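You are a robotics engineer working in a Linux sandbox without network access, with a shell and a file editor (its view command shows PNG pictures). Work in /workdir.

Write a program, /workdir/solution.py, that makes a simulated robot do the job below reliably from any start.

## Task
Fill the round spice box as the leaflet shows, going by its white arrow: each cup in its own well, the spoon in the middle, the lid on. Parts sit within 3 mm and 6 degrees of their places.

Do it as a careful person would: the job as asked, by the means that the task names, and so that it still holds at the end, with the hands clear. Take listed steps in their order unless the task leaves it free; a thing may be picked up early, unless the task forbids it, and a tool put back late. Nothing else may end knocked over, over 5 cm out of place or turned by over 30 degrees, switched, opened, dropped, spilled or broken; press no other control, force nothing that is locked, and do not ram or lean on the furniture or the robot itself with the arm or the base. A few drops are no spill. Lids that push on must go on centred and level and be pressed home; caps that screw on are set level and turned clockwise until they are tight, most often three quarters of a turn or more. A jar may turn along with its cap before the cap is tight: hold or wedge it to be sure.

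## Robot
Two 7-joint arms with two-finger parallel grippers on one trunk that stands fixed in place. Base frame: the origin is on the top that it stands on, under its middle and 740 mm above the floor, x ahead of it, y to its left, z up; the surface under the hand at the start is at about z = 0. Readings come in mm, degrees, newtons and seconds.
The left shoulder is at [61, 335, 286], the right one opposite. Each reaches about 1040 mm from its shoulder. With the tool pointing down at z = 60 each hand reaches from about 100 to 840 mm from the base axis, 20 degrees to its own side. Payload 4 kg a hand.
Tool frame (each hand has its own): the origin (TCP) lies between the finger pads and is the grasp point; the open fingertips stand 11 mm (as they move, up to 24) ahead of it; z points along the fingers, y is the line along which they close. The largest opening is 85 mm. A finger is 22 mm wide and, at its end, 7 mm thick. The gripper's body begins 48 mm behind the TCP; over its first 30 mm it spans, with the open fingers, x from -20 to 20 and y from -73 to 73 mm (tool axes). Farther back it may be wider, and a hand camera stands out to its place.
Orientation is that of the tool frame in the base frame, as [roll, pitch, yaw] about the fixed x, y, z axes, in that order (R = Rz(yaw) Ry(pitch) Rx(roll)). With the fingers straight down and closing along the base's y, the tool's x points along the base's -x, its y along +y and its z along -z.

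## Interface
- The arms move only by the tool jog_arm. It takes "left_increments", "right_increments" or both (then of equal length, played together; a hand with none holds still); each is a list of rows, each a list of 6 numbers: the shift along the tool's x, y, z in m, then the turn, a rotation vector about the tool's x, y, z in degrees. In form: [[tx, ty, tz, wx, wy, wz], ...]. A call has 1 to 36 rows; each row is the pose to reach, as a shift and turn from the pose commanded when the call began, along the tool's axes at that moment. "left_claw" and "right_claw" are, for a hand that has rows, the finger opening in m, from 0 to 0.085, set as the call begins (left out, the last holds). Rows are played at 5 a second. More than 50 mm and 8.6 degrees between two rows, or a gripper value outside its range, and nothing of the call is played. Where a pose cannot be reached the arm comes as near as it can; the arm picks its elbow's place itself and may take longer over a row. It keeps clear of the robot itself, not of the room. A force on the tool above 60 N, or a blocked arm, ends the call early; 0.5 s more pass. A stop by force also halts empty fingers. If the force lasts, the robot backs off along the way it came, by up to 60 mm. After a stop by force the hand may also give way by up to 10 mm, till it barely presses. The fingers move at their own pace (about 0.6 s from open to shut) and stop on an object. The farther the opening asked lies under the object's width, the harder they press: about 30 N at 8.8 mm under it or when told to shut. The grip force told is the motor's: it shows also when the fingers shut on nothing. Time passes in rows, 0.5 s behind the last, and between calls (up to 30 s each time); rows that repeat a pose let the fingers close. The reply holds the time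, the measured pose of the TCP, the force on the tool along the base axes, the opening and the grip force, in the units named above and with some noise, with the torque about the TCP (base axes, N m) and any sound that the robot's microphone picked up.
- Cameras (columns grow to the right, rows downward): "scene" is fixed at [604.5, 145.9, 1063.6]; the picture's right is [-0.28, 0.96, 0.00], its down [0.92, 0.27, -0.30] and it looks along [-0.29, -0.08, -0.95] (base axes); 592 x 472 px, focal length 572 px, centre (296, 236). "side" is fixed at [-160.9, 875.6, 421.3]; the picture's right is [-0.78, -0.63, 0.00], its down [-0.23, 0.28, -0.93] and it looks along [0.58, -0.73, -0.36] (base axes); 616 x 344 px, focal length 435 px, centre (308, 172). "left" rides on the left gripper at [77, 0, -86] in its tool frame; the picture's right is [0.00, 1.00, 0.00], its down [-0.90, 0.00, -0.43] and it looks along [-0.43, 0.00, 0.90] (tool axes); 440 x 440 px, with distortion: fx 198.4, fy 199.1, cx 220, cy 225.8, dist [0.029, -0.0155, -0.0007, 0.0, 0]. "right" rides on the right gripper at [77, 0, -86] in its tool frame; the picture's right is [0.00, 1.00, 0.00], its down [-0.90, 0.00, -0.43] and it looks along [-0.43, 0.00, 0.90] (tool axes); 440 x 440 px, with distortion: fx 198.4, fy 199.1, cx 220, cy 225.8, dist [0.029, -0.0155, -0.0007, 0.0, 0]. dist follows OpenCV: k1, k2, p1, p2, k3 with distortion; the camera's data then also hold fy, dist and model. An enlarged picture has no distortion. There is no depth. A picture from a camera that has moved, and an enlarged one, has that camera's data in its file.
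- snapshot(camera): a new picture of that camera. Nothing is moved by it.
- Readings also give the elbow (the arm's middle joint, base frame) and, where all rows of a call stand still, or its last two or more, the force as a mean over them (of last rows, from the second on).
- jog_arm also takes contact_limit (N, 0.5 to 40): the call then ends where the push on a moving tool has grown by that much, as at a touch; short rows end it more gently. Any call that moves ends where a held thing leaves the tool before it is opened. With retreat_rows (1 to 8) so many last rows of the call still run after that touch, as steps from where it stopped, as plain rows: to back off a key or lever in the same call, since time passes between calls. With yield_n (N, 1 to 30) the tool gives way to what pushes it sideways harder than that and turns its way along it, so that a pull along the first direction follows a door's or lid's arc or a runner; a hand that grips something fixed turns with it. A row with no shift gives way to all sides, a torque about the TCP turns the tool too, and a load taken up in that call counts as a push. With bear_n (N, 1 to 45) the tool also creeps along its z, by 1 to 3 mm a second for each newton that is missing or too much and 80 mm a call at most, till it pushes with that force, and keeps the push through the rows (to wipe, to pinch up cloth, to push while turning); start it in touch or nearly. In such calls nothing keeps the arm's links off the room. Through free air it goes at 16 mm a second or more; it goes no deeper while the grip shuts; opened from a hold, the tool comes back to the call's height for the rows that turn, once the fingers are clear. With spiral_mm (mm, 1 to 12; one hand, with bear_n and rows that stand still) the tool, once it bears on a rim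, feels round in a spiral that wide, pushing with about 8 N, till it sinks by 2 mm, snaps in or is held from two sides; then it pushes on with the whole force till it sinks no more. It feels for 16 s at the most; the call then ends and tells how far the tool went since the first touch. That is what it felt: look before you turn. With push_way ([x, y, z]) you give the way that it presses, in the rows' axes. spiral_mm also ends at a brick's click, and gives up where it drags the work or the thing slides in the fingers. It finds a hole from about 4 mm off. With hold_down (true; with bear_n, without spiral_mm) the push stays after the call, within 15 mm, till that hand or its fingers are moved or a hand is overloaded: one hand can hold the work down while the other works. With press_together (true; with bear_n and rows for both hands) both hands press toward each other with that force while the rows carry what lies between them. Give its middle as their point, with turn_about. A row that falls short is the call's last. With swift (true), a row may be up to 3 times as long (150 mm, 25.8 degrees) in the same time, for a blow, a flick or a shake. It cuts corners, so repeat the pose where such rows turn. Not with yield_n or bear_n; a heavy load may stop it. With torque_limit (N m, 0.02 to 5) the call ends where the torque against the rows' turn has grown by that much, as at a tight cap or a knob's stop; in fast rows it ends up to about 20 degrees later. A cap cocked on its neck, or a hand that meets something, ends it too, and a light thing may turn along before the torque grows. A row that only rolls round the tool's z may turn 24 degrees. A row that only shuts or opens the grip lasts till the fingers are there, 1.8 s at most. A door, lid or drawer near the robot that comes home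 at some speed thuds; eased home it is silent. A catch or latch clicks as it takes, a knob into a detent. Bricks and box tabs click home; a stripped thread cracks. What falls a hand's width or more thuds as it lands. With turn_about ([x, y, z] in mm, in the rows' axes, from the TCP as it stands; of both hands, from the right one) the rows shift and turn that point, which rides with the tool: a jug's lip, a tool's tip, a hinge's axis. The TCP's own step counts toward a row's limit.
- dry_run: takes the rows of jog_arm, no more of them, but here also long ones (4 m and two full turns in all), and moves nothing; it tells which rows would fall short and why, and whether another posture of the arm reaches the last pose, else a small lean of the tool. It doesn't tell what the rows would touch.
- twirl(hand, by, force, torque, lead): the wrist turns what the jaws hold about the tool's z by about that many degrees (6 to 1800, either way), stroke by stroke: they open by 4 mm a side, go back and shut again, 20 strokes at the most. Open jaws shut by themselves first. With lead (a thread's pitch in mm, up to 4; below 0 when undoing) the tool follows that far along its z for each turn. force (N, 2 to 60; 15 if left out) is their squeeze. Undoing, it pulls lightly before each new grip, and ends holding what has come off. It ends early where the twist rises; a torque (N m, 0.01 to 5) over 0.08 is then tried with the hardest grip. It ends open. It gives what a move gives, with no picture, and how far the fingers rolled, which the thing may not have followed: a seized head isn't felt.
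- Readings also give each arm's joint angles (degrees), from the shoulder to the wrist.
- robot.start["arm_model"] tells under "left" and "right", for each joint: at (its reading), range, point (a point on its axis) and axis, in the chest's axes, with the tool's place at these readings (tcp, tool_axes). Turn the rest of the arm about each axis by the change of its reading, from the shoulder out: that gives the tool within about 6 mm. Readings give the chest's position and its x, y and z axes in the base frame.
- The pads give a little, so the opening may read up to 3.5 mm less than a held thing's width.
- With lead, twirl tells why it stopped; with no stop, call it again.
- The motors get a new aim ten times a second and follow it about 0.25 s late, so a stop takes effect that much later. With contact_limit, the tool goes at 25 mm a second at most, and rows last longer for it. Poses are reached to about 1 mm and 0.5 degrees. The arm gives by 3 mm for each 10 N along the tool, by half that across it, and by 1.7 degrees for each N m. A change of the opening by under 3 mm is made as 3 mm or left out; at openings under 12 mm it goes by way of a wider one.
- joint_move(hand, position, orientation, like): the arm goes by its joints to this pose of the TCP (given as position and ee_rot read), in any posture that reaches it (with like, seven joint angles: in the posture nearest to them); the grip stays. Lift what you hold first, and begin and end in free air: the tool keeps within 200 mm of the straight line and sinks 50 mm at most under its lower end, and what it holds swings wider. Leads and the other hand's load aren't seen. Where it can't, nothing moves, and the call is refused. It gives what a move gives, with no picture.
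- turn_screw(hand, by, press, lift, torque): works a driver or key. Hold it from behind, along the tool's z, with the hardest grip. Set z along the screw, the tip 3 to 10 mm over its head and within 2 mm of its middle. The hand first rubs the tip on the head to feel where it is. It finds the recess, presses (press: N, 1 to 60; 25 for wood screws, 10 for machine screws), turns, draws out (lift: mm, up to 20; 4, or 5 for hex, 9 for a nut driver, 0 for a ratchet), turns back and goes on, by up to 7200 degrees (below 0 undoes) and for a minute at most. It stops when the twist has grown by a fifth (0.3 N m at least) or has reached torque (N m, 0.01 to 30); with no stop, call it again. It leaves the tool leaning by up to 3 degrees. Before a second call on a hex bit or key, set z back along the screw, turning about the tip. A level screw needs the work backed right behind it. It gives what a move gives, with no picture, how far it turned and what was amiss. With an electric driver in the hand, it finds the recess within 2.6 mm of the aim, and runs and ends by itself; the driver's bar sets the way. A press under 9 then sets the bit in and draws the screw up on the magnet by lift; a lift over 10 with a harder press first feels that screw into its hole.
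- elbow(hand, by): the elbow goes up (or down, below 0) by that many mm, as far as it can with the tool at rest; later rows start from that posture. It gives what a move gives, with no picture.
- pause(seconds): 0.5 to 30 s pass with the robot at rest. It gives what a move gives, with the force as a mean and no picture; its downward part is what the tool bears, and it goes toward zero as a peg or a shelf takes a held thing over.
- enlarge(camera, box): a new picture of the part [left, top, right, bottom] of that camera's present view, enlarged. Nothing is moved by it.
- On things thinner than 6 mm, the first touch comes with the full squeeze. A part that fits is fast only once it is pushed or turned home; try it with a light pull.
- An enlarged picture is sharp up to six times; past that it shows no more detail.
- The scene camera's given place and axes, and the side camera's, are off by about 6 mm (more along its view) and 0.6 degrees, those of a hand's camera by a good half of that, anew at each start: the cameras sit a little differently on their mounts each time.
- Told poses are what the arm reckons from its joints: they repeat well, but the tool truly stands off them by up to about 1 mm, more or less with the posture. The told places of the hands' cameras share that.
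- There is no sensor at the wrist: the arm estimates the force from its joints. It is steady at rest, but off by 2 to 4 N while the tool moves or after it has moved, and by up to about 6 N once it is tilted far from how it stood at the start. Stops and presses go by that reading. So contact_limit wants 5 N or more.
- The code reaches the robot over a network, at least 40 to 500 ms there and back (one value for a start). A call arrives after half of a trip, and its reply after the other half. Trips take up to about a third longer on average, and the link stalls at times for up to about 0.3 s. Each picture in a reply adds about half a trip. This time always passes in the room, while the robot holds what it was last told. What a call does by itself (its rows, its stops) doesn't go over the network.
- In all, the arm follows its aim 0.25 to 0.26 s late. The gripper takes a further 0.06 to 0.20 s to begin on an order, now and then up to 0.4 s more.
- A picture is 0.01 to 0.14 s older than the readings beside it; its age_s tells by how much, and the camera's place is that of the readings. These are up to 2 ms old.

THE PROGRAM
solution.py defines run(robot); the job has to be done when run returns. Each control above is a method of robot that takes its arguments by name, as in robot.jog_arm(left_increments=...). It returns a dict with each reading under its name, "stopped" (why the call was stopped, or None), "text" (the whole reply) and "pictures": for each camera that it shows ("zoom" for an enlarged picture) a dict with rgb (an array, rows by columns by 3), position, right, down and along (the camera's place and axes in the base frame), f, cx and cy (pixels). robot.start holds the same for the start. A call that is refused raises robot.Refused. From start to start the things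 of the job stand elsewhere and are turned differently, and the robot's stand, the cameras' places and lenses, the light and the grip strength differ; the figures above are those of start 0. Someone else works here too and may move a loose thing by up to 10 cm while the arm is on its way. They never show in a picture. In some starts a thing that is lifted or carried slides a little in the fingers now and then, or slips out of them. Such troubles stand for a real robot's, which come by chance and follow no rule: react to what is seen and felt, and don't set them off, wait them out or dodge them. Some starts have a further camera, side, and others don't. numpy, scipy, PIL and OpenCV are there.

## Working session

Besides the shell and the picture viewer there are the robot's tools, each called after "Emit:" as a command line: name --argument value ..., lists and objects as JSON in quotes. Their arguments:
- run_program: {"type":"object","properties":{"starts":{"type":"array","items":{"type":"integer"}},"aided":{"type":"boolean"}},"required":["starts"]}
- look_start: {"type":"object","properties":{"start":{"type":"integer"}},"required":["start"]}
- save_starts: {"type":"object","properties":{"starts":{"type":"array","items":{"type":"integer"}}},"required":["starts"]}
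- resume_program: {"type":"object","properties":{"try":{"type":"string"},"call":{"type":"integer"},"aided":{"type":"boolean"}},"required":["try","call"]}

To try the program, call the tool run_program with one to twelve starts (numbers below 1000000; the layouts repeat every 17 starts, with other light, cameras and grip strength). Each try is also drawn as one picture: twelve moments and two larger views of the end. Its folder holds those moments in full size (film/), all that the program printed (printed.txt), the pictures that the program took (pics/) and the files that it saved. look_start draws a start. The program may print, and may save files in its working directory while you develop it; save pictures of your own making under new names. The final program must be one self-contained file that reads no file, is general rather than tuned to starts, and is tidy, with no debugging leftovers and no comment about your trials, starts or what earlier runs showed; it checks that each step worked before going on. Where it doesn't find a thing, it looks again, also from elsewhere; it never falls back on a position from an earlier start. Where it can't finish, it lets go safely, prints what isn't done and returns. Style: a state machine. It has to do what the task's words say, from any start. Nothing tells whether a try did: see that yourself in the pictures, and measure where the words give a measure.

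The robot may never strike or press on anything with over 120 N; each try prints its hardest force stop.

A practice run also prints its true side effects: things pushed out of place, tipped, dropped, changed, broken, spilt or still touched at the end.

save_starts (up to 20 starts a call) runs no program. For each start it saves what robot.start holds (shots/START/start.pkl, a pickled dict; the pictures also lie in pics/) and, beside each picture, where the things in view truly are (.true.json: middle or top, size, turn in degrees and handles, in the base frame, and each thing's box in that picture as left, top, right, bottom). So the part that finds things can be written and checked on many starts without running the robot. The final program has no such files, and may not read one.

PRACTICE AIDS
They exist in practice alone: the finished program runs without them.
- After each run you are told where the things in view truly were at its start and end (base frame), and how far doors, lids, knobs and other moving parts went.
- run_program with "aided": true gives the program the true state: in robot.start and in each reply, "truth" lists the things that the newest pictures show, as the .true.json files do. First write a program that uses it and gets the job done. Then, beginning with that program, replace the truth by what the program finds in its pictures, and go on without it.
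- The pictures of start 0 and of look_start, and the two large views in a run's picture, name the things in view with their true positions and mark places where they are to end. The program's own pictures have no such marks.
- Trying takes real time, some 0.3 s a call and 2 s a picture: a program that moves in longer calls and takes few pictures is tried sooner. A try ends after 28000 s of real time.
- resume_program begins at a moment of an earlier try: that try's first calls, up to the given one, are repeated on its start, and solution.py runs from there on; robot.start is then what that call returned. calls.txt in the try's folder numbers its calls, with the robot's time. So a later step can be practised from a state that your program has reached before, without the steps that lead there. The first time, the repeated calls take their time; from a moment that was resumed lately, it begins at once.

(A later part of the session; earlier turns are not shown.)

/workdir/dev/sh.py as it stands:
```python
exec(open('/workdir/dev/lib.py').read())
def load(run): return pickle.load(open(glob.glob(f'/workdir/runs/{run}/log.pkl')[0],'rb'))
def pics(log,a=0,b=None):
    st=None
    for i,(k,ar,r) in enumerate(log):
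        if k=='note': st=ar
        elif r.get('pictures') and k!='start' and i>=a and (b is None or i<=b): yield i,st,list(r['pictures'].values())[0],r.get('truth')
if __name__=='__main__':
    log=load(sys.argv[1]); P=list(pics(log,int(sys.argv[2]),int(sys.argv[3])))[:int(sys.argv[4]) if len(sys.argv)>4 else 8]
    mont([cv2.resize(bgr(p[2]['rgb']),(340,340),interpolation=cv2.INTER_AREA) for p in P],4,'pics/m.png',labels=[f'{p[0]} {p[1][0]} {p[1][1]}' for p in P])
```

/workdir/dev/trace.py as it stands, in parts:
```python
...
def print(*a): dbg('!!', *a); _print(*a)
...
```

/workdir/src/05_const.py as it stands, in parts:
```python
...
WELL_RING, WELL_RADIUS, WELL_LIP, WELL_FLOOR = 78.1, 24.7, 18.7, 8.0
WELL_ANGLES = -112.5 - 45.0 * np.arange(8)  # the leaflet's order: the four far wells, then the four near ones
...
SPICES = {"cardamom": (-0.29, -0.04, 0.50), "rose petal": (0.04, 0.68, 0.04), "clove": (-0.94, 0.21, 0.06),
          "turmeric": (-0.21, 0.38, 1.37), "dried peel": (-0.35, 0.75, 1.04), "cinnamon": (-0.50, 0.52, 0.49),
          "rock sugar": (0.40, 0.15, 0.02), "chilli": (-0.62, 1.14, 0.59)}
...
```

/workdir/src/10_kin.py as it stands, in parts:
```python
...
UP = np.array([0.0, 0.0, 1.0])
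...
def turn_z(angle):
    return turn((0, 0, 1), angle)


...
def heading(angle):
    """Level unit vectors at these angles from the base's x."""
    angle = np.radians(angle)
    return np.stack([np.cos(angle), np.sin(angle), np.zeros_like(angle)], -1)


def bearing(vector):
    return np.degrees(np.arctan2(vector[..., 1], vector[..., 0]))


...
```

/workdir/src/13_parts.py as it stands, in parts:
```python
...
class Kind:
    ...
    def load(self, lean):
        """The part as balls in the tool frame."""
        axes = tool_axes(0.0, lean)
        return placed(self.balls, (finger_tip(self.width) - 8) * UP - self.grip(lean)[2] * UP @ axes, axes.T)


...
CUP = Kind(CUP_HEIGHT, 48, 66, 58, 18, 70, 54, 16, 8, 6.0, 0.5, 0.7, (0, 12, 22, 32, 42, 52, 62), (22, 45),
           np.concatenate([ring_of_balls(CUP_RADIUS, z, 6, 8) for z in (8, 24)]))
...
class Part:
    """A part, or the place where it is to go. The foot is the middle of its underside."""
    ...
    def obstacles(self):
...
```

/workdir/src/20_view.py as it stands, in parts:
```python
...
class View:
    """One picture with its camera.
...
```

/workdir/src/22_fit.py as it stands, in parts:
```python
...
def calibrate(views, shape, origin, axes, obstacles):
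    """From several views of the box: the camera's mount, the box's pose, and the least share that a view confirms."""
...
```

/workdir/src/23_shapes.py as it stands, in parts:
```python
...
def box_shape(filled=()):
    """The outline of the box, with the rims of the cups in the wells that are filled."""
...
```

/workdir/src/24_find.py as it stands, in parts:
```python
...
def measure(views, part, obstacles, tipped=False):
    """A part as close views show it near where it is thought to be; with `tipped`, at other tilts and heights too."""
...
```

Emit:
run_program --starts '[126,127,128,129,130,131,132,133,134,135,136,137]'

```text
start 126: the program ran to its end; ended at 454 s after 248 calls; force stops 0; side effects: none; picture: runs/038_start126/film.png
truly, at the start (base frame, mm): spice box middle [374.0, -53.0, 10.0], turned -97.0 degrees; turmeric cup middle [306.0, 140.0, 20.0], turned -90.0 degrees; clove cup middle [470.0, 304.0, 20.0], turned -90.0 degrees; rose petal cup middle [177.0, 357.0, 16.0], turned -173.0 degrees; cardamom cup middle [388.0, 304.0, 20.0], turned -90.0 degrees; chilli cup middle [470.0, 222.0, 20.0], turned -90.0 degrees; rock sugar cup middle [298.0, 270.0, 20.0], turned -150.0 degrees; cinnamon cup middle [404.0, 125.0, 20.0], turned -11.0 degrees; dried peel cup middle [470.0, 140.0, 20.0], turned -90.0 degrees; spice spoon middle [388.0, 222.0, 18.0], turned -90.0 degrees; clear lid middle [386.0, -316.0, 31.0], turned -88.0 degrees; cup tray middle [388.0, 222.0, 7.0], turned -90.0 degrees; napkin middle [315.0, 443.0, 20.0], its own corners [[324.0, 457.0, 1.0], [218.0, 387.0, 3.0], [215.0, 483.0, 8.0], [319.0, 418.0, 54.0]], 19% lying open; spice box leaflet middle [632.0, -29.0, 133.0], turned -90.0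 degrees
truly, at the end (base frame, mm): spice box middle [374.0, -53.0, 10.0], turned -97.0 degrees; turmeric cup middle [395.0, -127.0, 24.0], turned -122.0 degrees; clove cup middle [441.0, -91.0, 24.0], turned -118.0 degrees; rose petal cup middle [448.0, -31.0, 24.0], turned -56.0 degrees; cardamom cup middle [411.0, 16.0, 24.0], turned -124.0 degrees; chilli cup middle [353.0, 22.0, 24.0], turned -128.0 degrees; rock sugar cup middle [306.0, -14.0, 24.0], turned -111.0 degrees; cinnamon cup middle [298.0, -75.0, 24.0], turned -11.0 degrees; dried peel cup middle [335.0, -121.0, 24.0], turned -130.0 degrees; spice spoon middle [373.0, -53.0, 22.0], turned -96.0 degrees; clear lid middle [374.0, -52.0, 43.0], turned 0.0 degrees; napkin middle [315.0, 443.0, 20.0], its own corners [[324.0, 457.0, 1.0], [218.0, 387.0, 3.0], [215.0, 483.0, 8.0], [319.0, 418.0, 54.0]], 19% lying open; cup tray middle [388.0, 222.0, 7.0], turned -90.0 degrees
lid: it has been moved
The box is filled and its lid is on.

start 127: the program ran to its end; ended at 501 s after 250 calls; force stops 0; side effects: none; picture: runs/038_start127/film.png
truly, at the start (base frame, mm): spice box middle [357.0, -75.0, 10.0], turned -90.0 degrees; turmeric cup middle [153.0, 259.0, 16.0], turned -34.0 degrees; clove cup middle [465.0, 316.0, 20.0], turned -91.0 degrees; rose petal cup middle [301.0, 318.0, 20.0], turned -91.0 degrees; cardamom cup middle [383.0, 317.0, 20.0], turned -91.0 degrees; chilli cup middle [464.0, 234.0, 20.0], turned -91.0 degrees; rock sugar cup middle [300.0, 236.0, 20.0], turned -91.0 degrees; cinnamon cup middle [381.0, 139.0, 20.0], turned -144.0 degrees; dried peel cup middle [463.0, 152.0, 20.0], turned -91.0 degrees; spice spoon middle [382.0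, 235.0, 18.0], turned -91.0 degrees; clear lid middle [388.0, -318.0, 31.0], turned -90.0 degrees; napkin middle [315.0, 443.0, 20.0], its own corners [[324.0, 457.0, 1.0], [218.0, 387.0, 3.0], [215.0, 483.0, 8.0], [319.0, 418.0, 54.0]], 19% lying open; spice box leaflet middle [631.0, -33.0, 133.0], turned -91.0 degrees; cup tray middle [382.0, 235.0, 7.0], turned -91.0 degrees
truly, at the end (base frame, mm): spice box middle [357.0, -75.0, 10.0], turned -90.0 degrees; turmeric cup middle [386.0, -147.0, 24.0], turned 55.0 degrees; clove cup middle [428.0, -105.0, 24.0], turned -100.0 degrees; rose petal cup middle [428.0, -45.0, 24.0], turned 106.0 degrees; cardamom cup middle [387.0, -3.0, 24.0], turned -126.0 degrees; chilli cup middle [327.0, -3.0, 24.0], turned -97.0 degrees; rock sugar cup middle [285.0, -46.0, 24.0], turned -86.0 degrees; cinnamon cup middle [285.0, -105.0, 24.0], turned 152.0 degrees; dried peel cup middle [327.0, -147.0, 24.0], turned -141.0 degrees; spice spoon middle [357.0, -75.0, 22.0], turned -90.0 degrees; clear lid middle [356.0, -75.0, 43.0], turned -42.0 degrees; napkin middle [315.0, 443.0, 20.0], its own corners [[324.0, 457.0, 1.0], [218.0, 387.0, 3.0], [215.0, 483.0, 8.0], [319.0, 418.0, 54.0]], 19% lying open; cup tray middle [382.0, 235.0, 7.0], turned -91.0 degrees
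rock sugar: it has been moved
The box is filled and its lid is on.

start 128: the program ran to its end; ended at 482 s after 250 calls; force stops 0; side effects: none; picture: runs/038_start128/film.png
truly, at the start (base frame, mm): spice box middle [303.0, -108.0, 10.0], turned -86.0 degrees; turmeric cup middle [36.0, 199.0, 16.0], turned 86.0 degrees; clove cup middle [416.0, 247.0, 20.0], turned -91.0 degrees; rose petal cup middle [175.0, 254.0, 16.0], turned -133.0 degrees; cardamom cup middle [352.0, 246.0, 20.0], turned 3.0 degrees; chilli cup middle [414.0, 165.0, 20.0], turned -91.0 degrees; rock sugar cup middle [274.0, 160.0, 20.0], turned 146.0 degrees; cinnamon cup middle [331.0, 85.0, 20.0], turned -91.0 degrees; dried peel cup middle [421.0, 67.0, 20.0], turned -162.0 degrees; spice spoon middle [332.0, 167.0, 18.0], turned -91.0 degrees; clear lid middle [338.0, -368.0, 31.0], turned -90.0 degrees; spice box leaflet middle [575.0, -84.0, 133.0], turned -90.0 degrees; cup tray middle [333.0, 167.0, 7.0], turned -91.0 degrees; napkin middle [265.0, 393.0, 20.0], its own corners [[274.0, 407.0, 1.0], [168.0, 337.0, 3.0], [165.0, 433.0, 8.0], [269.0, 368.0, 54.0]], 19% lying open
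truly, at the end (base frame, mm): spice box middle [303.0, -108.0, 10.0], turned -86.0 degrees; turmeric cup middle [337.0, -177.0, 24.0], turned -136.0 degrees; clove cup middle [376.0, -132.0, 24.0], turned -87.0 degrees; rose petal cup middle [372.0, -73.0, 24.0], turned -117.0 degrees; cardamom cup middle [328.0, -34.0, 24.0], turned -27.0 degrees; chilli cup middle [268.0, -38.0, 24.0], turned -167.0 degrees; rock sugar cup middle [229.0, -82.0, 24.0], turned -167.0 degrees; cinnamon cup middle [233.0, -143.0, 24.0], turned 131.0 degrees; dried peel cup middle [278.0, -182.0, 24.0], turned -132.0 degrees; spice spoon middle [302.0, -108.0, 22.0], turned -86.0 degrees; clear lid middle [303.0, -108.0, 43.0], turned -26.0 degrees; napkin middle [265.0, 393.0, 20.0], its own corners [[274.0, 407.0, 1.0], [168.0, 337.0, 3.0], [165.0, 433.0, 8.0], [269.0, 368.0, 54.0]], 19% lying open; cup tray middle [333.0, 167.0, 7.0], turned -91.0 degrees
The box is filled and its lid is on.

start 129: the program ran to its end; ended at 873 s after 417 calls; force stops 0; side effects: none; picture: runs/038_start129/film.png
truly, at the start (base frame, mm): spice box middle [302.0, -145.0, 10.0], turned -92.0 degrees; turmeric cup middle [256.0, 40.0, 20.0], turned -90.0 degrees; clove cup middle [420.0, 204.0, 20.0], turned -90.0 degrees; rose petal cup middle [162.0, 191.0, 16.0], turned -29.0 degrees; cardamom cup middle [339.0, 219.0, 20.0], turned -93.0 degrees; chilli cup middle [420.0, 122.0, 20.0], turned -90.0 degrees; rock sugar cup middle [177.0, 95.0, 16.0], turned -67.0 degrees; cinnamon cup middle [338.0, 40.0, 20.0], turned -90.0 degrees; dried peel cup middle [420.0, 40.0, 20.0], turned -90.0 degrees; spice spoon middle [338.0, 122.0, 18.0], turned -90.0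 degrees; clear lid middle [324.0, -405.0, 31.0], turned -91.0 degrees; spice box leaflet middle [570.0, -148.0, 133.0], turned -90.0 degrees; cup tray middle [338.0, 122.0, 7.0], turned -90.0 degrees; napkin middle [265.0, 343.0, 20.0], its own corners [[274.0, 357.0, 1.0], [168.0, 287.0, 3.0], [165.0, 383.0, 8.0], [269.0, 318.0, 54.0]], 19% lying open
truly, at the end (base frame, mm): spice box middle [302.0, -145.0, 10.0], turned -92.0 degrees; turmeric cup middle [330.0, -218.0, 24.0], turned -80.0 degrees; clove cup middle [373.0, -178.0, 24.0], turned -100.0 degrees; rose petal cup middle [375.0, -118.0, 24.0], turned -14.0 degrees; cardamom cup middle [334.0, -74.0, 24.0], turned -118.0 degrees; chilli cup middle [276.0, -71.0, 24.0], turned -86.0 degrees; rock sugar cup middle [232.0, -112.0, 24.0], turned -63.0 degrees; cinnamon cup middle [229.0, -172.0, 24.0], turned -55.0 degrees; dried peel cup middle [270.0, -216.0, 24.0], turned 62.0 degrees; spice spoon middle [302.0, -145.0, 22.0], turned -93.0 degrees; clear lid middle [303.0, -145.0, 43.0], turned -30.0 degrees; napkin middle [265.0, 343.0, 20.0], its own corners [[274.0, 357.0, 1.0], [168.0, 287.0, 3.0], [165.0, 383.0, 8.0], [269.0, 318.0, 54.0]], 19% lying open; cup tray middle [338.0, 122.0, 7.0], turned -90.0 degrees
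turmeric: the right hand has no way to grasp it
turmeric: the left hand has no way to grasp it
turmeric: the right hand has no way to grasp it
turmeric: the left hand has no way to grasp it
turmeric: it is not where it was seen
turmeric: the right hand has no way to grasp it
turmeric: the left hand has no way to grasp it
turmeric: it is not where it was seen
turmeric: the right hand has no way to grasp it
turmeric: the left hand has no way to grasp it
turmeric: it is not where it was seen
turmeric: it is not where it was seen
The box is filled and its lid is on.

start 130: the program ran to its end; ended at 463 s after 248 calls; force stops 0; side effects: none; picture: runs/038_start130/film.png
truly, at the start (base frame, mm): spice box middle [358.0, 58.0, 10.0], turned -86.0 degrees; turmeric cup middle [306.0, 240.0, 20.0], turned -90.0 degrees; clove cup middle [470.0, 404.0, 20.0], turned -90.0 degrees; rose petal cup middle [128.0, 455.0, 16.0], turned 115.0 degrees; cardamom cup middle [388.0, 404.0, 20.0], turned -90.0 degrees; chilli cup middle [470.0, 322.0, 20.0], turned -90.0 degrees; rock sugar cup middle [306.0, 372.0, 20.0], turned 176.0 degrees; cinnamon cup middle [388.0, 240.0, 20.0], turned -90.0 degrees; dried peel cup middle [470.0, 240.0, 20.0], turned -90.0 degrees; spice spoon middle [388.0, 322.0, 18.0], turned -90.0 degrees; clear lid middle [379.0, -212.0, 31.0], turned -81.0 degrees; napkin middle [315.0, 543.0, 20.0], its own corners [[324.0, 557.0, 1.0], [218.0, 487.0, 3.0], [215.0, 583.0, 8.0], [319.0, 518.0, 54.0]], 19% lying open; spice box leaflet middle [621.0, 35.0, 133.0], turned -90.0 degrees; cup tray middle [388.0, 322.0, 7.0], turned -90.0 degrees; letter p tile middle [536.0, 569.0, -159.0], turned -90.0 degrees; letter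 h tile middle [598.0, 569.0, -159.0], turned -90.0 degrees
truly, at the end (base frame, mm): spice box middle [358.0, 58.0, 10.0], turned -86.0 degrees; turmeric cup middle [393.0, -12.0, 24.0], turned -150.0 degrees; clove cup middle [433.0, 34.0, 24.0], turned -136.0 degrees; rose petal cup middle [427.0, 93.0, 24.0], turned 35.0 degrees; cardamom cup middle [383.0, 132.0, 24.0], turned -136.0 degrees; chilli cup middle [323.0, 128.0, 24.0], turned -106.0 degrees; rock sugar cup middle [284.0, 82.0, 24.0], turned 106.0 degrees; cinnamon cup middle [289.0, 23.0, 24.0], turned -174.0 degrees; dried peel cup middle [333.0, -16.0, 24.0], turned -130.0 degrees; spice spoon middle [359.0, 58.0, 22.0], turned -86.0 degrees; clear lid middle [358.0, 58.0, 43.0], turned -43.0 degrees; napkin middle [315.0, 543.0, 20.0], its own corners [[324.0, 557.0, 1.0], [218.0, 487.0, 3.0], [215.0, 583.0, 8.0], [319.0, 518.0, 54.0]], 19% lying open; cup tray middle [388.0, 322.0, 7.0], turned -90.0 degrees
The box is filled and its lid is on.

start 131: the program ran to its end; ended at 581 s after 305 calls; force stops 0; side effects: none; picture: runs/038_start131/film.png
truly, at the start (base frame, mm): spice box middle [374.0, -51.0, 10.0], turned -85.0 degrees; turmeric cup middle [212.0, 179.0, 16.0], turned -154.0 degrees; clove cup middle [470.0, 304.0, 20.0], turned -90.0 degrees; rose petal cup middle [306.0, 304.0, 20.0], turned -90.0 degrees; cardamom cup middle [388.0, 304.0, 20.0], turned -90.0 degrees; chilli cup middle [485.0, 209.0, 20.0], turned -161.0 degrees; rock sugar cup middle [174.0, 258.0, 16.0], turned -160.0 degrees; cinnamon cup middle [388.0, 140.0, 20.0], turned -90.0 degrees; dried peel cup middle [470.0, 140.0, 20.0], turned -90.0 degrees; spice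 spoon middle [388.0, 222.0, 18.0], turned -90.0 degrees; clear lid middle [394.0, -314.0, 31.0], turned -92.0 degrees; spice box leaflet middle [627.0, -59.0, 133.0], turned -89.0 degrees; cup tray middle [388.0, 222.0, 7.0], turned -90.0 degrees; napkin middle [315.0, 443.0, 20.0], its own corners [[324.0, 457.0, 1.0], [218.0, 387.0, 3.0], [215.0, 483.0, 8.0], [319.0, 418.0, 54.0]], 19% lying open
truly, at the end (base frame, mm): spice box middle [374.0, -51.0, 10.0], turned -85.0 degrees; turmeric cup middle [409.0, -121.0, 24.0], turned -67.0 degrees; clove cup middle [448.0, -75.0, 24.0], turned -102.0 degrees; rose petal cup middle [443.0, -17.0, 24.0], turned -104.0 degrees; cardamom cup middle [398.0, 24.0, 24.0], turned -126.0 degrees; chilli cup middle [339.0, 19.0, 24.0], turned 125.0 degrees; rock sugar cup middle [300.0, -28.0, 24.0], turned 157.0 degrees; cinnamon cup middle [305.0, -87.0, 24.0], turned -166.0 degrees; dried peel cup middle [350.0, -126.0, 24.0], turned -127.0 degrees; spice spoon middle [374.0, -52.0, 22.0], turned -85.0 degrees; clear lid middle [373.0, -51.0, 43.0], turned -46.0 degrees; napkin middle [315.0, 443.0, 20.0], its own corners [[324.0, 457.0, 1.0], [218.0, 387.0, 3.0], [215.0, 483.0, 8.0], [319.0, 418.0, 54.0]], 19% lying open; cup tray middle [388.0, 222.0, 7.0], turned -90.0 degrees
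clove: stopped in row 5 (left hand): the held thing left the tool; the commanded pose is now the measured one
cinnamon: stopped in row 9 (left hand): the held thing left the tool; the commanded pose is now the measured one
chilli: stopped in row 8 (left hand): the held thing left the tool; the commanded pose is now the measured one
lid: stopped in row 6 (right hand): the held thing left the tool; the commanded pose is now the measured one
The box is filled and its lid is on.

start 132: the program ran to its end; ended at 454 s after 243 calls; force stops 0; side effects: none; picture: runs/038_start132/film.png
truly, at the start (base frame, mm): spice box middle [318.0, -2.0, 10.0], turned -89.0 degrees; turmeric cup middle [256.0, 190.0, 20.0], turned -90.0 degrees; clove cup middle [420.0, 354.0, 20.0], turned -90.0 degrees; rose petal cup middle [256.0, 354.0, 20.0], turned -90.0 degrees; cardamom cup middle [338.0, 354.0, 20.0], turned -90.0 degrees; chilli cup middle [395.0, 287.0, 20.0], turned 105.0 degrees; rock sugar cup middle [269.0, 282.0, 20.0], turned 148.0 degrees; cinnamon cup middle [338.0, 190.0, 20.0], turned -90.0 degrees; dried peel cup middle [420.0, 190.0, 20.0], turned -90.0 degrees; spice spoon middle [338.0, 272.0, 18.0], turned -90.0 degrees; clear lid middle [319.0, -257.0, 31.0], turned -90.0 degrees; spice box leaflet middle [570.0, 2.0, 133.0], turned -90.0 degrees; napkin middle [265.0, 493.0, 20.0], its own corners [[274.0, 507.0, 1.0], [168.0, 437.0, 3.0], [165.0, 533.0, 8.0], [269.0, 468.0, 54.0]], 19% lying open; cup tray middle [338.0, 272.0, 7.0], turned -90.0 degrees
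truly, at the end (base frame, mm): spice box middle [318.0, -3.0, 10.0], turned -89.0 degrees; turmeric cup middle [349.0, -75.0, 24.0], turned -24.0 degrees; clove cup middle [390.0, -32.0, 24.0], turned -96.0 degrees; rose petal cup middle [390.0, 28.0, 24.0], turned -136.0 degrees; cardamom cup middle [347.0, 69.0, 24.0], turned -148.0 degrees; chilli cup middle [288.0, 69.0, 24.0], turned 109.0 degrees; rock sugar cup middle [246.0, 26.0, 24.0], turned 86.0 degrees; cinnamon cup middle [247.0, -33.0, 24.0], turned -174.0 degrees; dried peel cup middle [289.0, -75.0, 24.0], turned -110.0 degrees; spice spoon middle [319.0, -3.0, 22.0], turned -89.0 degrees; clear lid middle [318.0, -3.0, 43.0], turned -51.0 degrees; napkin middle [265.0, 493.0, 20.0], its own corners [[274.0, 507.0, 1.0], [168.0, 437.0, 3.0], [165.0, 533.0, 8.0], [269.0, 468.0, 54.0]], 19% lying open; cup tray middle [338.0, 272.0, 7.0], turned -90.0 degrees
The box is filled and its lid is on.

start 133: the program ran to its end; ended at 522 s after 277 calls; force stops 0; side effects: none; picture: runs/038_start133/film.png
truly, at the start (base frame, mm): spice box middle [383.0, -155.0, 10.0], turned -88.0 degrees; turmeric cup middle [306.0, 40.0, 20.0], turned -90.0 degrees; clove cup middle [470.0, 204.0, 20.0], turned -90.0 degrees; rose petal cup middle [168.0, 263.0, 16.0], turned -67.0 degrees; cardamom cup middle [407.0, 202.0, 20.0], turned -84.0 degrees; chilli cup middle [449.0, 128.0, 20.0], turned 24.0 degrees; rock sugar cup middle [85.0, 231.0, 16.0], turned 44.0 degrees; cinnamon cup middle [388.0, 40.0, 20.0], turned -90.0 degrees; dried peel cup middle [470.0, 40.0, 20.0], turned -90.0 degrees; spice spoon middle [388.0, 122.0, 18.0], turned -90.0 degrees; clear lid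 middle [371.0, -410.0, 31.0], turned -92.0 degrees; cup tray middle [388.0, 122.0, 7.0], turned -90.0 degrees; spice box leaflet middle [620.0, -148.0, 133.0], turned -90.0 degrees; napkin middle [315.0, 343.0, 20.0], its own corners [[324.0, 357.0, 1.0], [218.0, 287.0, 3.0], [215.0, 383.0, 8.0], [319.0, 318.0, 54.0]], 19% lying open
truly, at the end (base frame, mm): spice box middle [382.0, -155.0, 10.0], turned -87.0 degrees; turmeric cup middle [415.0, -225.0, 24.0], turned 174.0 degrees; clove cup middle [455.0, -182.0, 24.0], turned -103.0 degrees; rose petal cup middle [453.0, -122.0, 24.0], turned -40.0 degrees; cardamom cup middle [409.0, -81.0, 24.0], turned -92.0 degrees; chilli cup middle [349.0, -84.0, 24.0], turned 79.0 degrees; rock sugar cup middle [309.0, -129.0, 24.0], turned -174.0 degrees; cinnamon cup middle [312.0, -188.0, 24.0], turned -90.0 degrees; dried peel cup middle [355.0, -228.0, 24.0], turned -92.0 degrees; spice spoon middle [382.0, -155.0, 22.0], turned -88.0 degrees; clear lid middle [383.0, -155.0, 43.0], turned -44.0 degrees; napkin middle [315.0, 343.0, 20.0], its own corners [[324.0, 357.0, 1.0], [218.0, 287.0, 3.0], [215.0, 383.0, 8.0], [319.0, 318.0, 54.0]], 19% lying open; cup tray middle [388.0, 122.0, 7.0], turned -90.0 degrees
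cardamom: stopped in row 12 (left hand): the held thing left the tool; the commanded pose is now the measured one
clove: stopped in row 8 (left hand): the held thing left the tool; the commanded pose is now the measured one
The box is filled and its lid is on.

start 134: the program ran to its end; ended at 433 s after 240 calls; force stops 0; side effects: none; picture: runs/038_start134/film.png
truly, at the start (base frame, mm): spice box middle [355.0, -65.0, 10.0], turned -93.0 degrees; turmeric cup middle [212.0, 98.0, 16.0], turned -99.0 degrees; clove cup middle [474.0, 317.0, 20.0], turned 13.0 degrees; rose petal cup middle [302.0, 292.0, 20.0], turned -160.0 degrees; cardamom cup middle [388.0, 304.0, 20.0], turned -90.0 degrees; chilli cup middle [441.0, 240.0, 20.0], turned -89.0 degrees; rock sugar cup middle [176.0, 271.0, 16.0], turned 146.0 degrees; cinnamon cup middle [388.0, 140.0, 20.0], turned -90.0 degrees; dried peel cup middle [470.0, 140.0, 20.0], turned -90.0 degrees; spice spoon middle [388.0, 222.0, 18.0], turned -90.0 degrees; clear lid middle [388.0, -318.0, 31.0], turned -90.0 degrees; spice box leaflet middle [620.0, -48.0, 133.0], turned -90.0 degrees; cup tray middle [388.0, 222.0, 7.0], turned -90.0 degrees; napkin middle [315.0, 443.0, 20.0], its own corners [[324.0, 457.0, 1.0], [218.0, 387.0, 3.0], [215.0, 483.0, 8.0], [319.0, 418.0, 54.0]], 19% lying open
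truly, at the end (base frame, mm): spice box middle [355.0, -65.0, 10.0], turned -93.0 degrees; turmeric cup middle [382.0, -138.0, 24.0], turned -99.0 degrees; clove cup middle [426.0, -99.0, 24.0], turned 5.0 degrees; rose petal cup middle [428.0, -39.0, 24.0], turned 174.0 degrees; cardamom cup middle [389.0, 6.0, 24.0], turned -126.0 degrees; chilli cup middle [329.0, 9.0, 24.0], turned -85.0 degrees; rock sugar cup middle [285.0, -32.0, 24.0], turned 104.0 degrees; cinnamon cup middle [282.0, -91.0, 24.0], turned 174.0 degrees; dried peel cup middle [322.0, -136.0, 24.0], turned -122.0 degrees; spice spoon middle [356.0, -66.0, 22.0], turned -93.0 degrees; clear lid middle [355.0, -64.0, 43.0], turned -43.0 degrees; napkin middle [315.0, 443.0, 20.0], its own corners [[324.0, 457.0, 1.0], [218.0, 387.0, 3.0], [215.0, 483.0, 8.0], [319.0, 418.0, 54.0]], 19% lying open; cup tray middle [388.0, 222.0, 7.0], turned -90.0 degrees
The box is filled and its lid is on.

start 135: the program ran to its end; ended at 446 s after 255 calls; force stops 0; side effects: none; picture: runs/038_start135/film.png
truly, at the start (base frame, mm): spice box middle [351.0, -74.0, 10.0], turned -91.0 degrees; turmeric cup middle [306.0, 140.0, 20.0], turned -90.0 degrees; clove cup middle [470.0, 304.0, 20.0], turned -90.0 degrees; rose petal cup middle [179.0, 394.0, 16.0], turned 9.0 degrees; cardamom cup middle [348.0, 310.0, 20.0], turned -117.0 degrees; chilli cup middle [466.0, 233.0, 20.0], turned -171.0 degrees; rock sugar cup middle [306.0, 222.0, 20.0], turned -90.0 degrees; cinnamon cup middle [388.0, 140.0, 20.0], turned -90.0 degrees; dried peel cup middle [470.0, 140.0, 20.0], turned -90.0 degrees; spice spoon middle [388.0, 222.0, 18.0], turned -90.0 degrees; clear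 lid middle [388.0, -318.0, 31.0], turned -90.0 degrees; spice box leaflet middle [620.0, -48.0, 133.0], turned -90.0 degrees; cup tray middle [388.0, 222.0, 7.0], turned -90.0 degrees; napkin middle [315.0, 443.0, 20.0], its own corners [[324.0, 457.0, 1.0], [218.0, 387.0, 3.0], [215.0, 483.0, 8.0], [319.0, 418.0, 54.0]], 19% lying open
truly, at the end (base frame, mm): spice box middle [351.0, -74.0, 10.0], turned -91.0 degrees; turmeric cup middle [380.0, -147.0, 24.0], turned -104.0 degrees; clove cup middle [423.0, -104.0, 24.0], turned -102.0 degrees; rose petal cup middle [424.0, -45.0, 24.0], turned 119.0 degrees; cardamom cup middle [382.0, -2.0, 24.0], turned -155.0 degrees; chilli cup middle [322.0, -2.0, 24.0], turned -177.0 degrees; rock sugar cup middle [279.0, -43.0, 24.0], turned -152.0 degrees; cinnamon cup middle [278.0, -103.0, 24.0], turned -174.0 degrees; dried peel cup middle [320.0, -146.0, 24.0], turned -119.0 degrees; spice spoon middle [351.0, -74.0, 22.0], turned -90.0 degrees; clear lid middle [350.0, -74.0, 43.0], turned -39.0 degrees; napkin middle [315.0, 443.0, 20.0], its own corners [[324.0, 457.0, 1.0], [218.0, 387.0, 3.0], [215.0, 483.0, 8.0], [319.0, 418.0, 54.0]], 19% lying open; cup tray middle [388.0, 222.0, 7.0], turned -90.0 degrees
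The box is filled and its lid is on.

start 136: the program ran to its end; ended at 493 s after 249 calls; force stops 0; side effects: none; picture: runs/038_start136/film.png
truly, at the start (base frame, mm): spice box middle [373.0, 42.0, 10.0], turned -86.0 degrees; turmeric cup middle [195.0, 197.0, 16.0], turned 13.0 degrees; clove cup middle [485.0, 387.0, 20.0], turned 96.0 degrees; rose petal cup middle [142.0, 451.0, 16.0], turned 94.0 degrees; cardamom cup middle [388.0, 404.0, 20.0], turned -90.0 degrees; chilli cup middle [470.0, 322.0, 20.0], turned -90.0 degrees; rock sugar cup middle [306.0, 360.0, 20.0], turned -74.0 degrees; cinnamon cup middle [388.0, 240.0, 20.0], turned -90.0 degrees; dried peel cup middle [478.0, 256.0, 20.0], turned -104.0 degrees; spice spoon middle [388.0, 322.0, 18.0], turned -90.0 degrees; clear lid middle [388.0, -218.0, 31.0], turned -90.0 degrees; napkin middle [315.0, 543.0, 20.0], its own corners [[324.0, 557.0, 1.0], [218.0, 487.0, 3.0], [215.0, 583.0, 8.0], [319.0, 518.0, 54.0]], 19% lying open; spice box leaflet middle [631.0, 77.0, 133.0], turned -89.0 degrees; cup tray middle [388.0, 322.0, 7.0], turned -90.0 degrees
truly, at the end (base frame, mm): spice box middle [373.0, 42.0, 10.0], turned -86.0 degrees; turmeric cup middle [408.0, -28.0, 24.0], turned 89.0 degrees; clove cup middle [447.0, 17.0, 24.0], turned 80.0 degrees; rose petal cup middle [443.0, 76.0, 24.0], turned -6.0 degrees; cardamom cup middle [398.0, 117.0, 24.0], turned -138.0 degrees; chilli cup middle [338.0, 112.0, 24.0], turned -106.0 degrees; rock sugar cup middle [299.0, 66.0, 24.0], turned -105.0 degrees; cinnamon cup middle [303.0, 7.0, 24.0], turned -174.0 degrees; dried peel cup middle [349.0, -32.0, 24.0], turned -152.0 degrees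; spice spoon middle [373.0, 42.0, 22.0], turned -86.0 degrees; clear lid middle [373.0, 42.0, 43.0], turned -65.0 degrees; napkin middle [315.0, 543.0, 20.0], its own corners [[324.0, 557.0, 1.0], [218.0, 487.0, 3.0], [215.0, 583.0, 8.0], [319.0, 518.0, 54.0]], 19% lying open; cup tray middle [388.0, 322.0, 7.0], turned -90.0 degrees
rock sugar: it has been moved
The box is filled and its lid is on.

start 137: the program ran to its end; ended at 468 s after 247 calls; force stops 0; side effects: none; picture: runs/038_start137/film.png
truly, at the start (base frame, mm): spice box middle [365.0, 45.0, 10.0], turned -90.0 degrees; turmeric cup middle [306.0, 240.0, 20.0], turned -90.0 degrees; clove cup middle [470.0, 404.0, 20.0], turned -90.0 degrees; rose petal cup middle [207.0, 388.0, 16.0], turned -82.0 degrees; cardamom cup middle [388.0, 404.0, 20.0], turned -90.0 degrees; chilli cup middle [470.0, 322.0, 20.0], turned -90.0 degrees; rock sugar cup middle [333.0, 336.0, 20.0], turned 75.0 degrees; cinnamon cup middle [388.0, 240.0, 20.0], turned -90.0 degrees; dried peel cup middle [470.0, 240.0, 20.0], turned -90.0 degrees; spice spoon middle [388.0, 322.0, 18.0], turned -90.0 degrees; clear lid middle [376.0, -209.0, 31.0], turned -93.0 degrees; spice box leaflet middle [620.0, 52.0, 133.0], turned -90.0 degrees; napkin middle [315.0, 543.0, 20.0], its own corners [[324.0, 557.0, 1.0], [218.0, 487.0, 3.0], [215.0, 583.0, 8.0], [319.0, 518.0, 54.0]], 19% lying open; cup tray middle [388.0, 322.0, 7.0], turned -90.0 degrees
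truly, at the end (base frame, mm): spice box middle [365.0, 45.0, 10.0], turned -90.0 degrees; turmeric cup middle [396.0, -27.0, 24.0], turned -74.0 degrees; clove cup middle [438.0, 15.0, 24.0], turned -86.0 degrees; rose petal cup middle [437.0, 75.0, 24.0], turned -117.0 degrees; cardamom cup middle [395.0, 117.0, 24.0], turned -136.0 degrees; chilli cup middle [335.0, 116.0, 24.0], turned -96.0 degrees; rock sugar cup middle [293.0, 73.0, 24.0], turned 3.0 degrees; cinnamon cup middle [293.0, 14.0, 24.0], turned -174.0 degrees; dried peel cup middle [336.0, -28.0, 24.0], turned -120.0 degrees; spice spoon middle [366.0, 45.0, 22.0], turned -90.0 degrees; clear lid middle [366.0, 45.0, 43.0], turned -67.0 degrees; napkin middle [315.0, 543.0, 20.0], its own corners [[324.0, 557.0, 1.0], [218.0, 487.0, 3.0], [215.0, 583.0, 8.0], [319.0, 518.0, 54.0]], 19% lying open; cup tray middle [388.0, 322.0, 7.0], turned -90.0 degrees
The box is filled and its lid is on.
```

View /workdir/runs/038_start129/film.png

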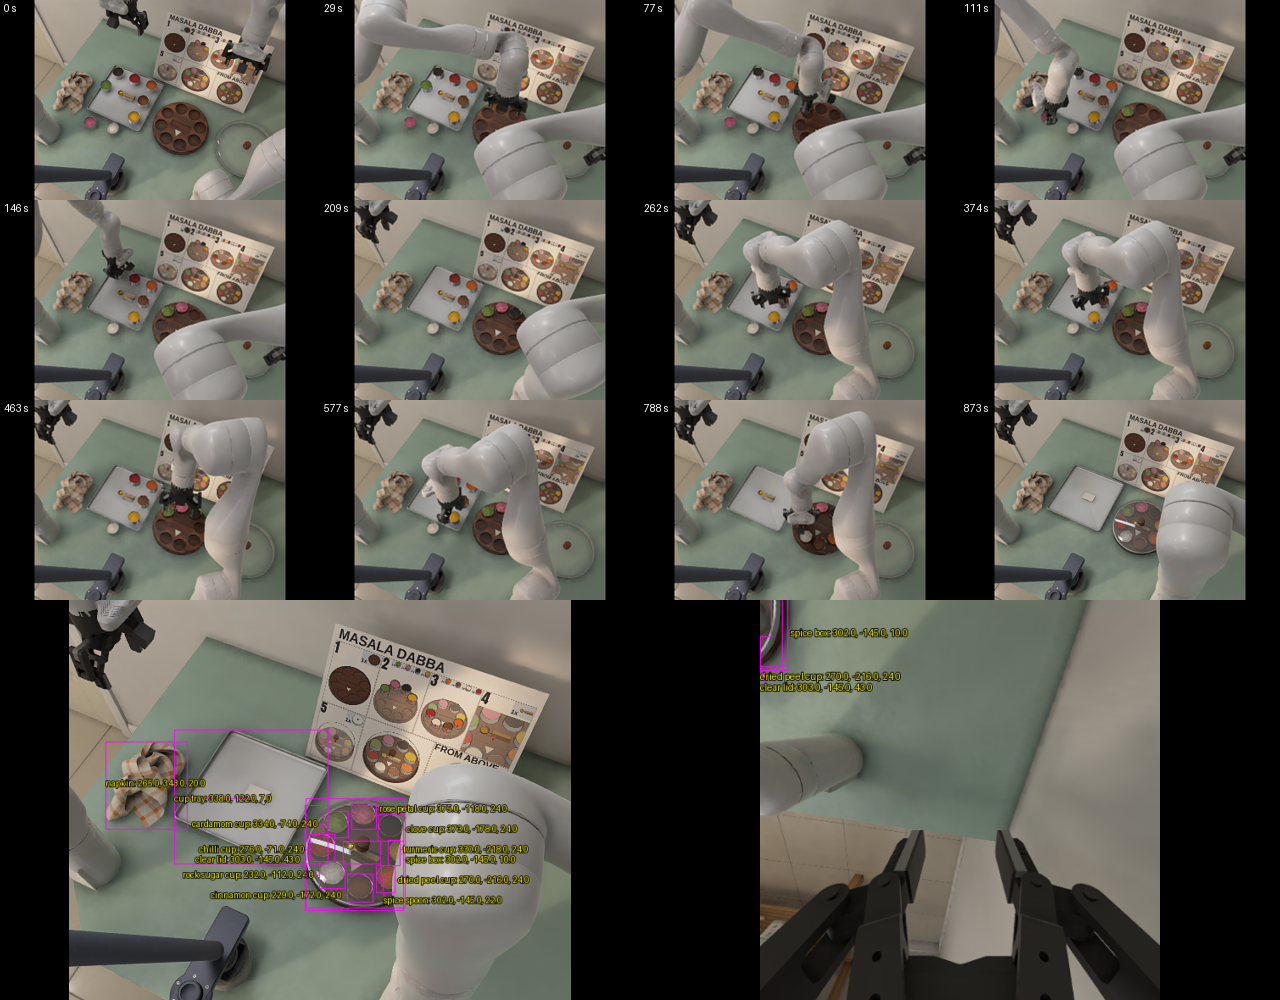

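```bash
cd /workdir; cp solution.py solution_v5.py; rm -rf src_v5; cp -r src src_v5; sed -n '88,135p' runs/038_start129/calls.txt | cut -c1-150; ls runs/038_start129/pics | grep png | tr '\n' ' '
```

```text
88 185.5 s enlarge
89 197.5 s joint_move
90 198.9 s jog_arm
91 199.0 s snapshot
92 201.2 s enlarge
93 203.2 s snapshot
94 208.7 s joint_move
95 209.4 s snapshot
96 214.8 s joint_move
97 216.5 s jog_arm
98 216.6 s snapshot
99 221.8 s joint_move
100 226.2 s joint_move
101 229.2 s joint_move
102 230.7 s jog_arm
103 230.8 s snapshot
104 232.5 s enlarge
105 235.4 s jog_arm
106 235.6 s snapshot
107 240.3 s joint_move
108 243.4 s joint_move
109 244.1 s snapshot
110 246.2 s joint_move
111 246.3 s snapshot
112 253.0 s joint_move
113 256.2 s joint_move
114 257.4 s jog_arm
115 257.6 s snapshot
116 261.5 s joint_move
117 262.8 s jog_arm
118 262.9 s snapshot
119 264.8 s enlarge
120 266.7 s jog_arm
121 266.8 s enlarge
122 268.5 s jog_arm
123 273.6 s jog_arm
124 273.7 s snapshot
125 278.1 s joint_move
126 279.3 s jog_arm
127 279.4 s snapshot
128 281.4 s enlarge
129 283.2 s jog_arm
130 283.3 s enlarge
131 285.1 s jog_arm
132 291.4 s jog_arm
133 291.6 s snapshot
134 296.6 s joint_move
135 299.6 s joint_move
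000_left.png 000_right.png 000_scene.png 000_side.png 004_scene.png 010_left.png 011_zoom.png 015_left.png 016_zoom.png 020_left.png 021_zoom.png 025_left.png 026_zoom.png 028_zoom.png 037_zoom.png 038_zoom.png 045_zoom.png 046_zoom.png 050_left.png 051_zoom.png 053_zoom.png 064_zoom.png 065_zoom.png 072_zoom.png 073_zoom.png 077_left.png 078_zoom.png 080_zoom.png 088_zoom.png 089_zoom.png 096_zoom.png 097_zoom.png 103_right.png 104_zoom.png 107_right.png 108_zoom.png 113_right.png 114_zoom.png 115_right.png 118_left.png 121_left.png 127_right.png 128_zoom.png 131_right.png 134_left.png 136_scene.png 140_right.png 144_right.png 145_zoom.png 147_zoom.png 150_right.png 154_right.png 155_zoom.png 157_zoom.png 160_right.png 164_left.png 168_right.png 174_left.png 183_right.png 186_right.png 187_zoom.png 189_zoom.png 192_right.png 196_right.png 197_zoom.png 199_zoom.png 202_right.png 205_left.png 210_right.png 211_zoom.png 214_right.png 215_zoom.png 218_right.png 219_zoom.png 223_right.png 224_zoom.png 227_scene.png 231_right.png 232_zoom.png 235_right.png 236_zoom.png 240_right.png 241_zoom.png 244_right.png 245_zoom.png 248_right.png 252_right.png 253_zoom.png 255_zoom.png 258_right.png 264_left.png 265_zoom.png 268_left.png 269_zoom.png 272_left.png 273_zoom.png 276_left.png 277_zoom.png 282_right.png 286_right.png 290_right.png 291_zoom.png 293_zoom.png 296_right.png 299_right.png 300_zoom.png 303_right.png 304_zoom.png 308_right.png 309_zoom.png 312_right.png 313_zoom.png 316_right.png 317_zoom.png 319_zoom.png 326_zoom.png 327_zoom.png 333_zoom.png 334_zoom.png 337_right.png 338_zoom.png 340_zoom.png 349_zoom.png 350_zoom.png 356_zoom.png 357_zoom.png 360_right.png 361_zoom.png 363_zoom.png 370_zoom.png 371_zoom.png 377_zoom.png 378_zoom.png 381_right.png 382_zoom.png 384_zoom.png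 390_zoom.png 391_zoom.png 397_zoom.png 398_zoom.png 402_right.png 403_zoom.png 405_zoom.png 411_zoom.png 412_zoom.png 419_zoom.png 420_zoom.png 423_right.png 424_zoom.png 426_zoom.png 432_zoom.png 433_zoom.png 437_zoom.png 441_zoom.png 442_zoom.png 445_right.png 446_zoom.png 448_zoom.png 454_zoom.png 460_zoom.png 461_zoom.png 
```

```bash
cd /workdir; python - <<'EOF'
import cv2, numpy as np
names='103_right 104_zoom 107_right 108_zoom 113_right 114_zoom 127_right 128_zoom 144_right 145_zoom 147_zoom 155_zoom'.split()
ims=[]
for n in names:
    im=cv2.resize(cv2.imread(f'runs/038_start129/pics/{n}.png'),(320,320),interpolation=cv2.INTER_AREA); cv2.putText(im,n,(4,16),0,0.5,(255,255,255),1); ims.append(im)
cv2.imwrite('/tmp/m.png',np.vstack([np.hstack(ims[i:i+4]) for i in (0,4,8)]))
EOF
sed -n '76,90p' runs/038_start129/calls.txt | cut -c1-150
```

```text
76 165.8 s jog_arm
77 165.9 s enlarge
78 166.3 s enlarge
79 168.7 s joint_move
80 170.8 s joint_move
81 175.1 s joint_move
82 176.5 s jog_arm
83 176.6 s snapshot
84 177.9 s enlarge
85 182.1 s joint_move
86 183.6 s jog_arm
87 183.7 s snapshot
88 185.5 s enlarge
89 197.5 s joint_move
90 198.9 s jog_arm
```

View /tmp/m.png

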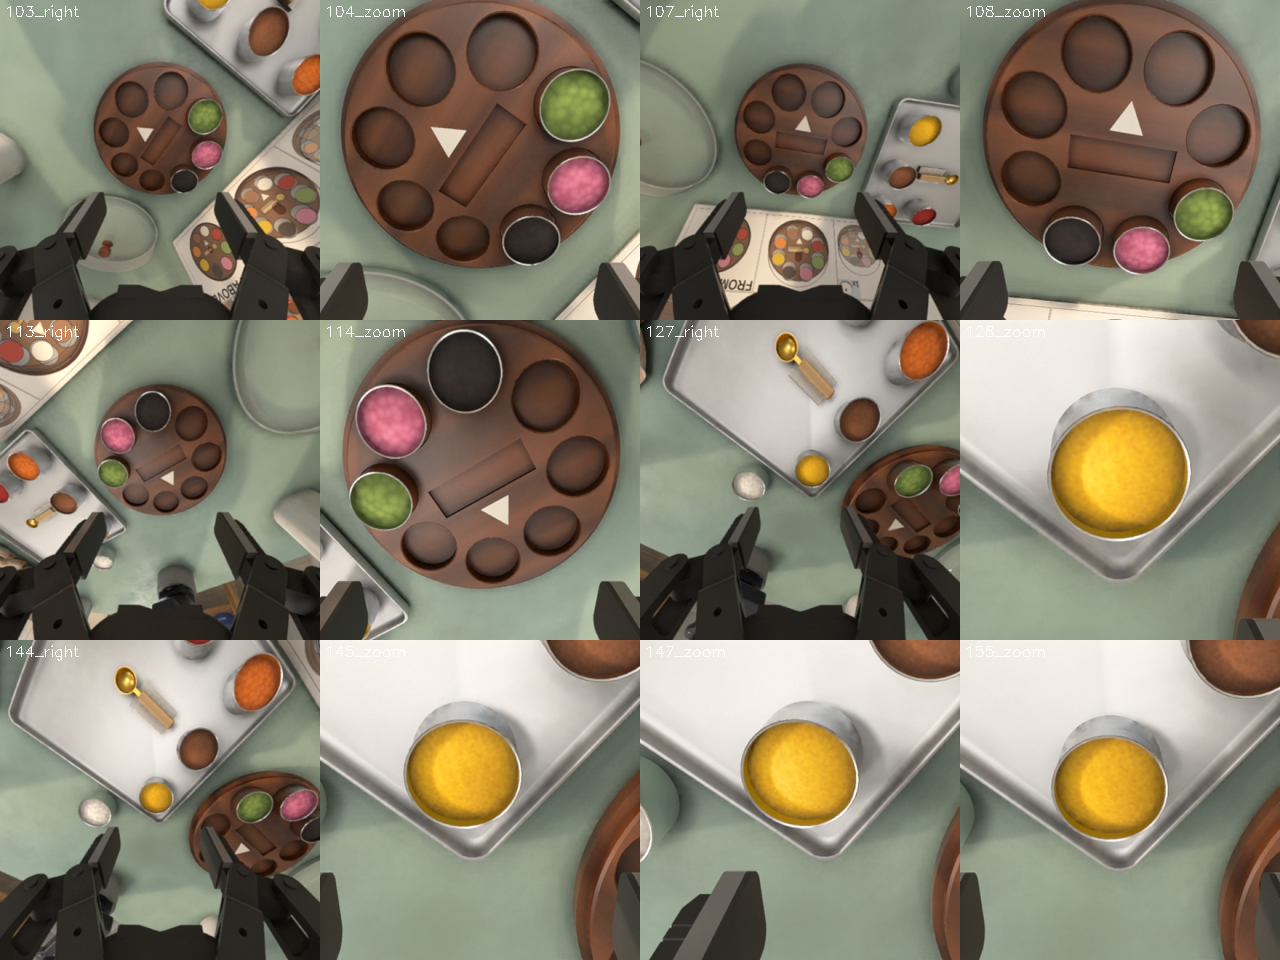

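```bash
cd /workdir; export OMP_NUM_THREADS=1; cat runs/038_start129/pics/104_zoom.json; cat > dev/t_129.py <<'EOF'
exec(open('/workdir/dev/rp.py').read())
import json
def V(n,mount=np.zeros(6),run='038_start129'):
    d=json.load(open(f'runs/{run}/pics/{n}.json')); d=d.get('camera',d) if not 'position' in d else d
    d['rgb']=cv2.cvtColor(cv2.imread(f'runs/{run}/pics/{n}.png'),cv2.COLOR_BGR2RGB)
    return View(d,mount)
np.set_printoptions(precision=2,suppress=True)
wells=list(SPICES)
o=np.array([302.,-145,0]); ax=turn_z(-182)
cont=[ob for w in range(3) for ob in Part('x',CUP,o+WELL_RING*heading(-182+WELL_ANGLES[w])+WELL_FLOOR*UP).obstacles()]
views=[V(n) for n in ('104_zoom','108_zoom','114_zoom')]
m,o2,a2,sh=calibrate(views,box_shape([0,1,2]),o,ax,cont); print('right',m,o2,bearing(a2[:,0]),sh)
views=[V(n) for n in ('011_zoom','016_zoom','021_zoom')]
ml,o2,a2,sh=calibrate(views,box_shape([]),o,ax,[]); print('left',ml,o2,bearing(a2[:,0]),sh)
for ns in (['128_zoom'],['145_zoom'],['145_zoom','147_zoom'],['155_zoom']):
    p=measure([V(n,m) for n in ns],Part('turmeric',CUP,np.array([256.,40,2])),[]); print(ns,p.foot,p.pitch,p.share)
EOF
python dev/t_129.py
```

```text
{"position": [261.9, -81.1, 265.6], "right": [0.8471, 0.5314, -0.0005], "down": [0.4787, -0.7627, 0.4347], "along": [0.2306, -0.3685, -0.9006], "f": 418.8, "cx": 219.9, "cy": 281.2, "age_s": 0.024}right [-0.16 -0.45  8.16  0.3  -0.09 -0.04] [ 302.03 -145.8     0.  ] 177.98870680687793 0.8346666666666667
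left [ 0.79 -1.2   0.47 -0.17  0.03 -0.  ] [ 303.31 -145.76    0.  ] 178.03420985711963 0.8698630136986302
['128_zoom'] [255.6   39.73   5.07] 0.0 1.0
['145_zoom'] [255.98  39.73   4.65] 0.0 1.0
['145_zoom', '147_zoom'] [255.97  39.76   4.8 ] 0.0 0.9895833333333334
['155_zoom'] [255.76  39.88   4.72] 0.0 1.0
```

```bash
cd /workdir; cat src/*.py dev/trace.py > solution.py
```

```text
(no output)
```

Emit:
run_program --starts '[129]' --aided true

```text
start 129: the program ran to its end; ended at 494 s after 256 calls; force stops 0; side effects: none; picture: runs/039_start129/film.png
truly, at the start (base frame, mm): spice box middle [302.0, -145.0, 10.0], turned -92.0 degrees; turmeric cup middle [256.0, 40.0, 20.0], turned -90.0 degrees; clove cup middle [420.0, 204.0, 20.0], turned -90.0 degrees; rose petal cup middle [162.0, 191.0, 16.0], turned -29.0 degrees; cardamom cup middle [339.0, 219.0, 20.0], turned -93.0 degrees; chilli cup middle [420.0, 122.0, 20.0], turned -90.0 degrees; rock sugar cup middle [177.0, 95.0, 16.0], turned -67.0 degrees; cinnamon cup middle [338.0, 40.0, 20.0], turned -90.0 degrees; dried peel cup middle [420.0, 40.0, 20.0], turned -90.0 degrees; spice spoon middle [338.0, 122.0, 18.0], turned -90.0 degrees; clear lid middle [324.0, -405.0, 31.0], turned -91.0 degrees; spice box leaflet middle [570.0, -148.0, 133.0], turned -90.0 degrees; cup tray middle [338.0, 122.0, 7.0], turned -90.0 degrees; napkin middle [265.0, 343.0, 20.0], its own corners [[274.0, 357.0, 1.0], [168.0, 287.0, 3.0], [165.0, 383.0, 8.0], [269.0, 318.0, 54.0]], 19% lying open
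truly, at the end (base frame, mm): spice box middle [302.0, -145.0, 10.0], turned -92.0 degrees; turmeric cup middle [329.0, -219.0, 24.0], turned -83.0 degrees; clove cup middle [373.0, -177.0, 24.0], turned -98.0 degrees; rose petal cup middle [375.0, -118.0, 24.0], turned -14.0 degrees; cardamom cup middle [335.0, -74.0, 24.0], turned -117.0 degrees; chilli cup middle [276.0, -71.0, 24.0], turned -86.0 degrees; rock sugar cup middle [231.0, -112.0, 24.0], turned -63.0 degrees; cinnamon cup middle [229.0, -173.0, 24.0], turned -43.0 degrees; dried peel cup middle [270.0, -216.0, 24.0], turned 41.0 degrees; spice spoon middle [302.0, -145.0, 22.0], turned -93.0 degrees; clear lid middle [303.0, -145.0, 43.0], turned -25.0 degrees; napkin middle [265.0, 343.0, 20.0], its own corners [[274.0, 357.0, 1.0], [168.0, 287.0, 3.0], [165.0, 383.0, 8.0], [269.0, 318.0, 54.0]], 19% lying open; cup tray middle [338.0, 122.0, 7.0], turned -90.0 degrees
dried peel: stopped in row 8 (right hand): the held thing left the tool; the commanded pose is now the measured one
The box is filled and its lid is on.
```

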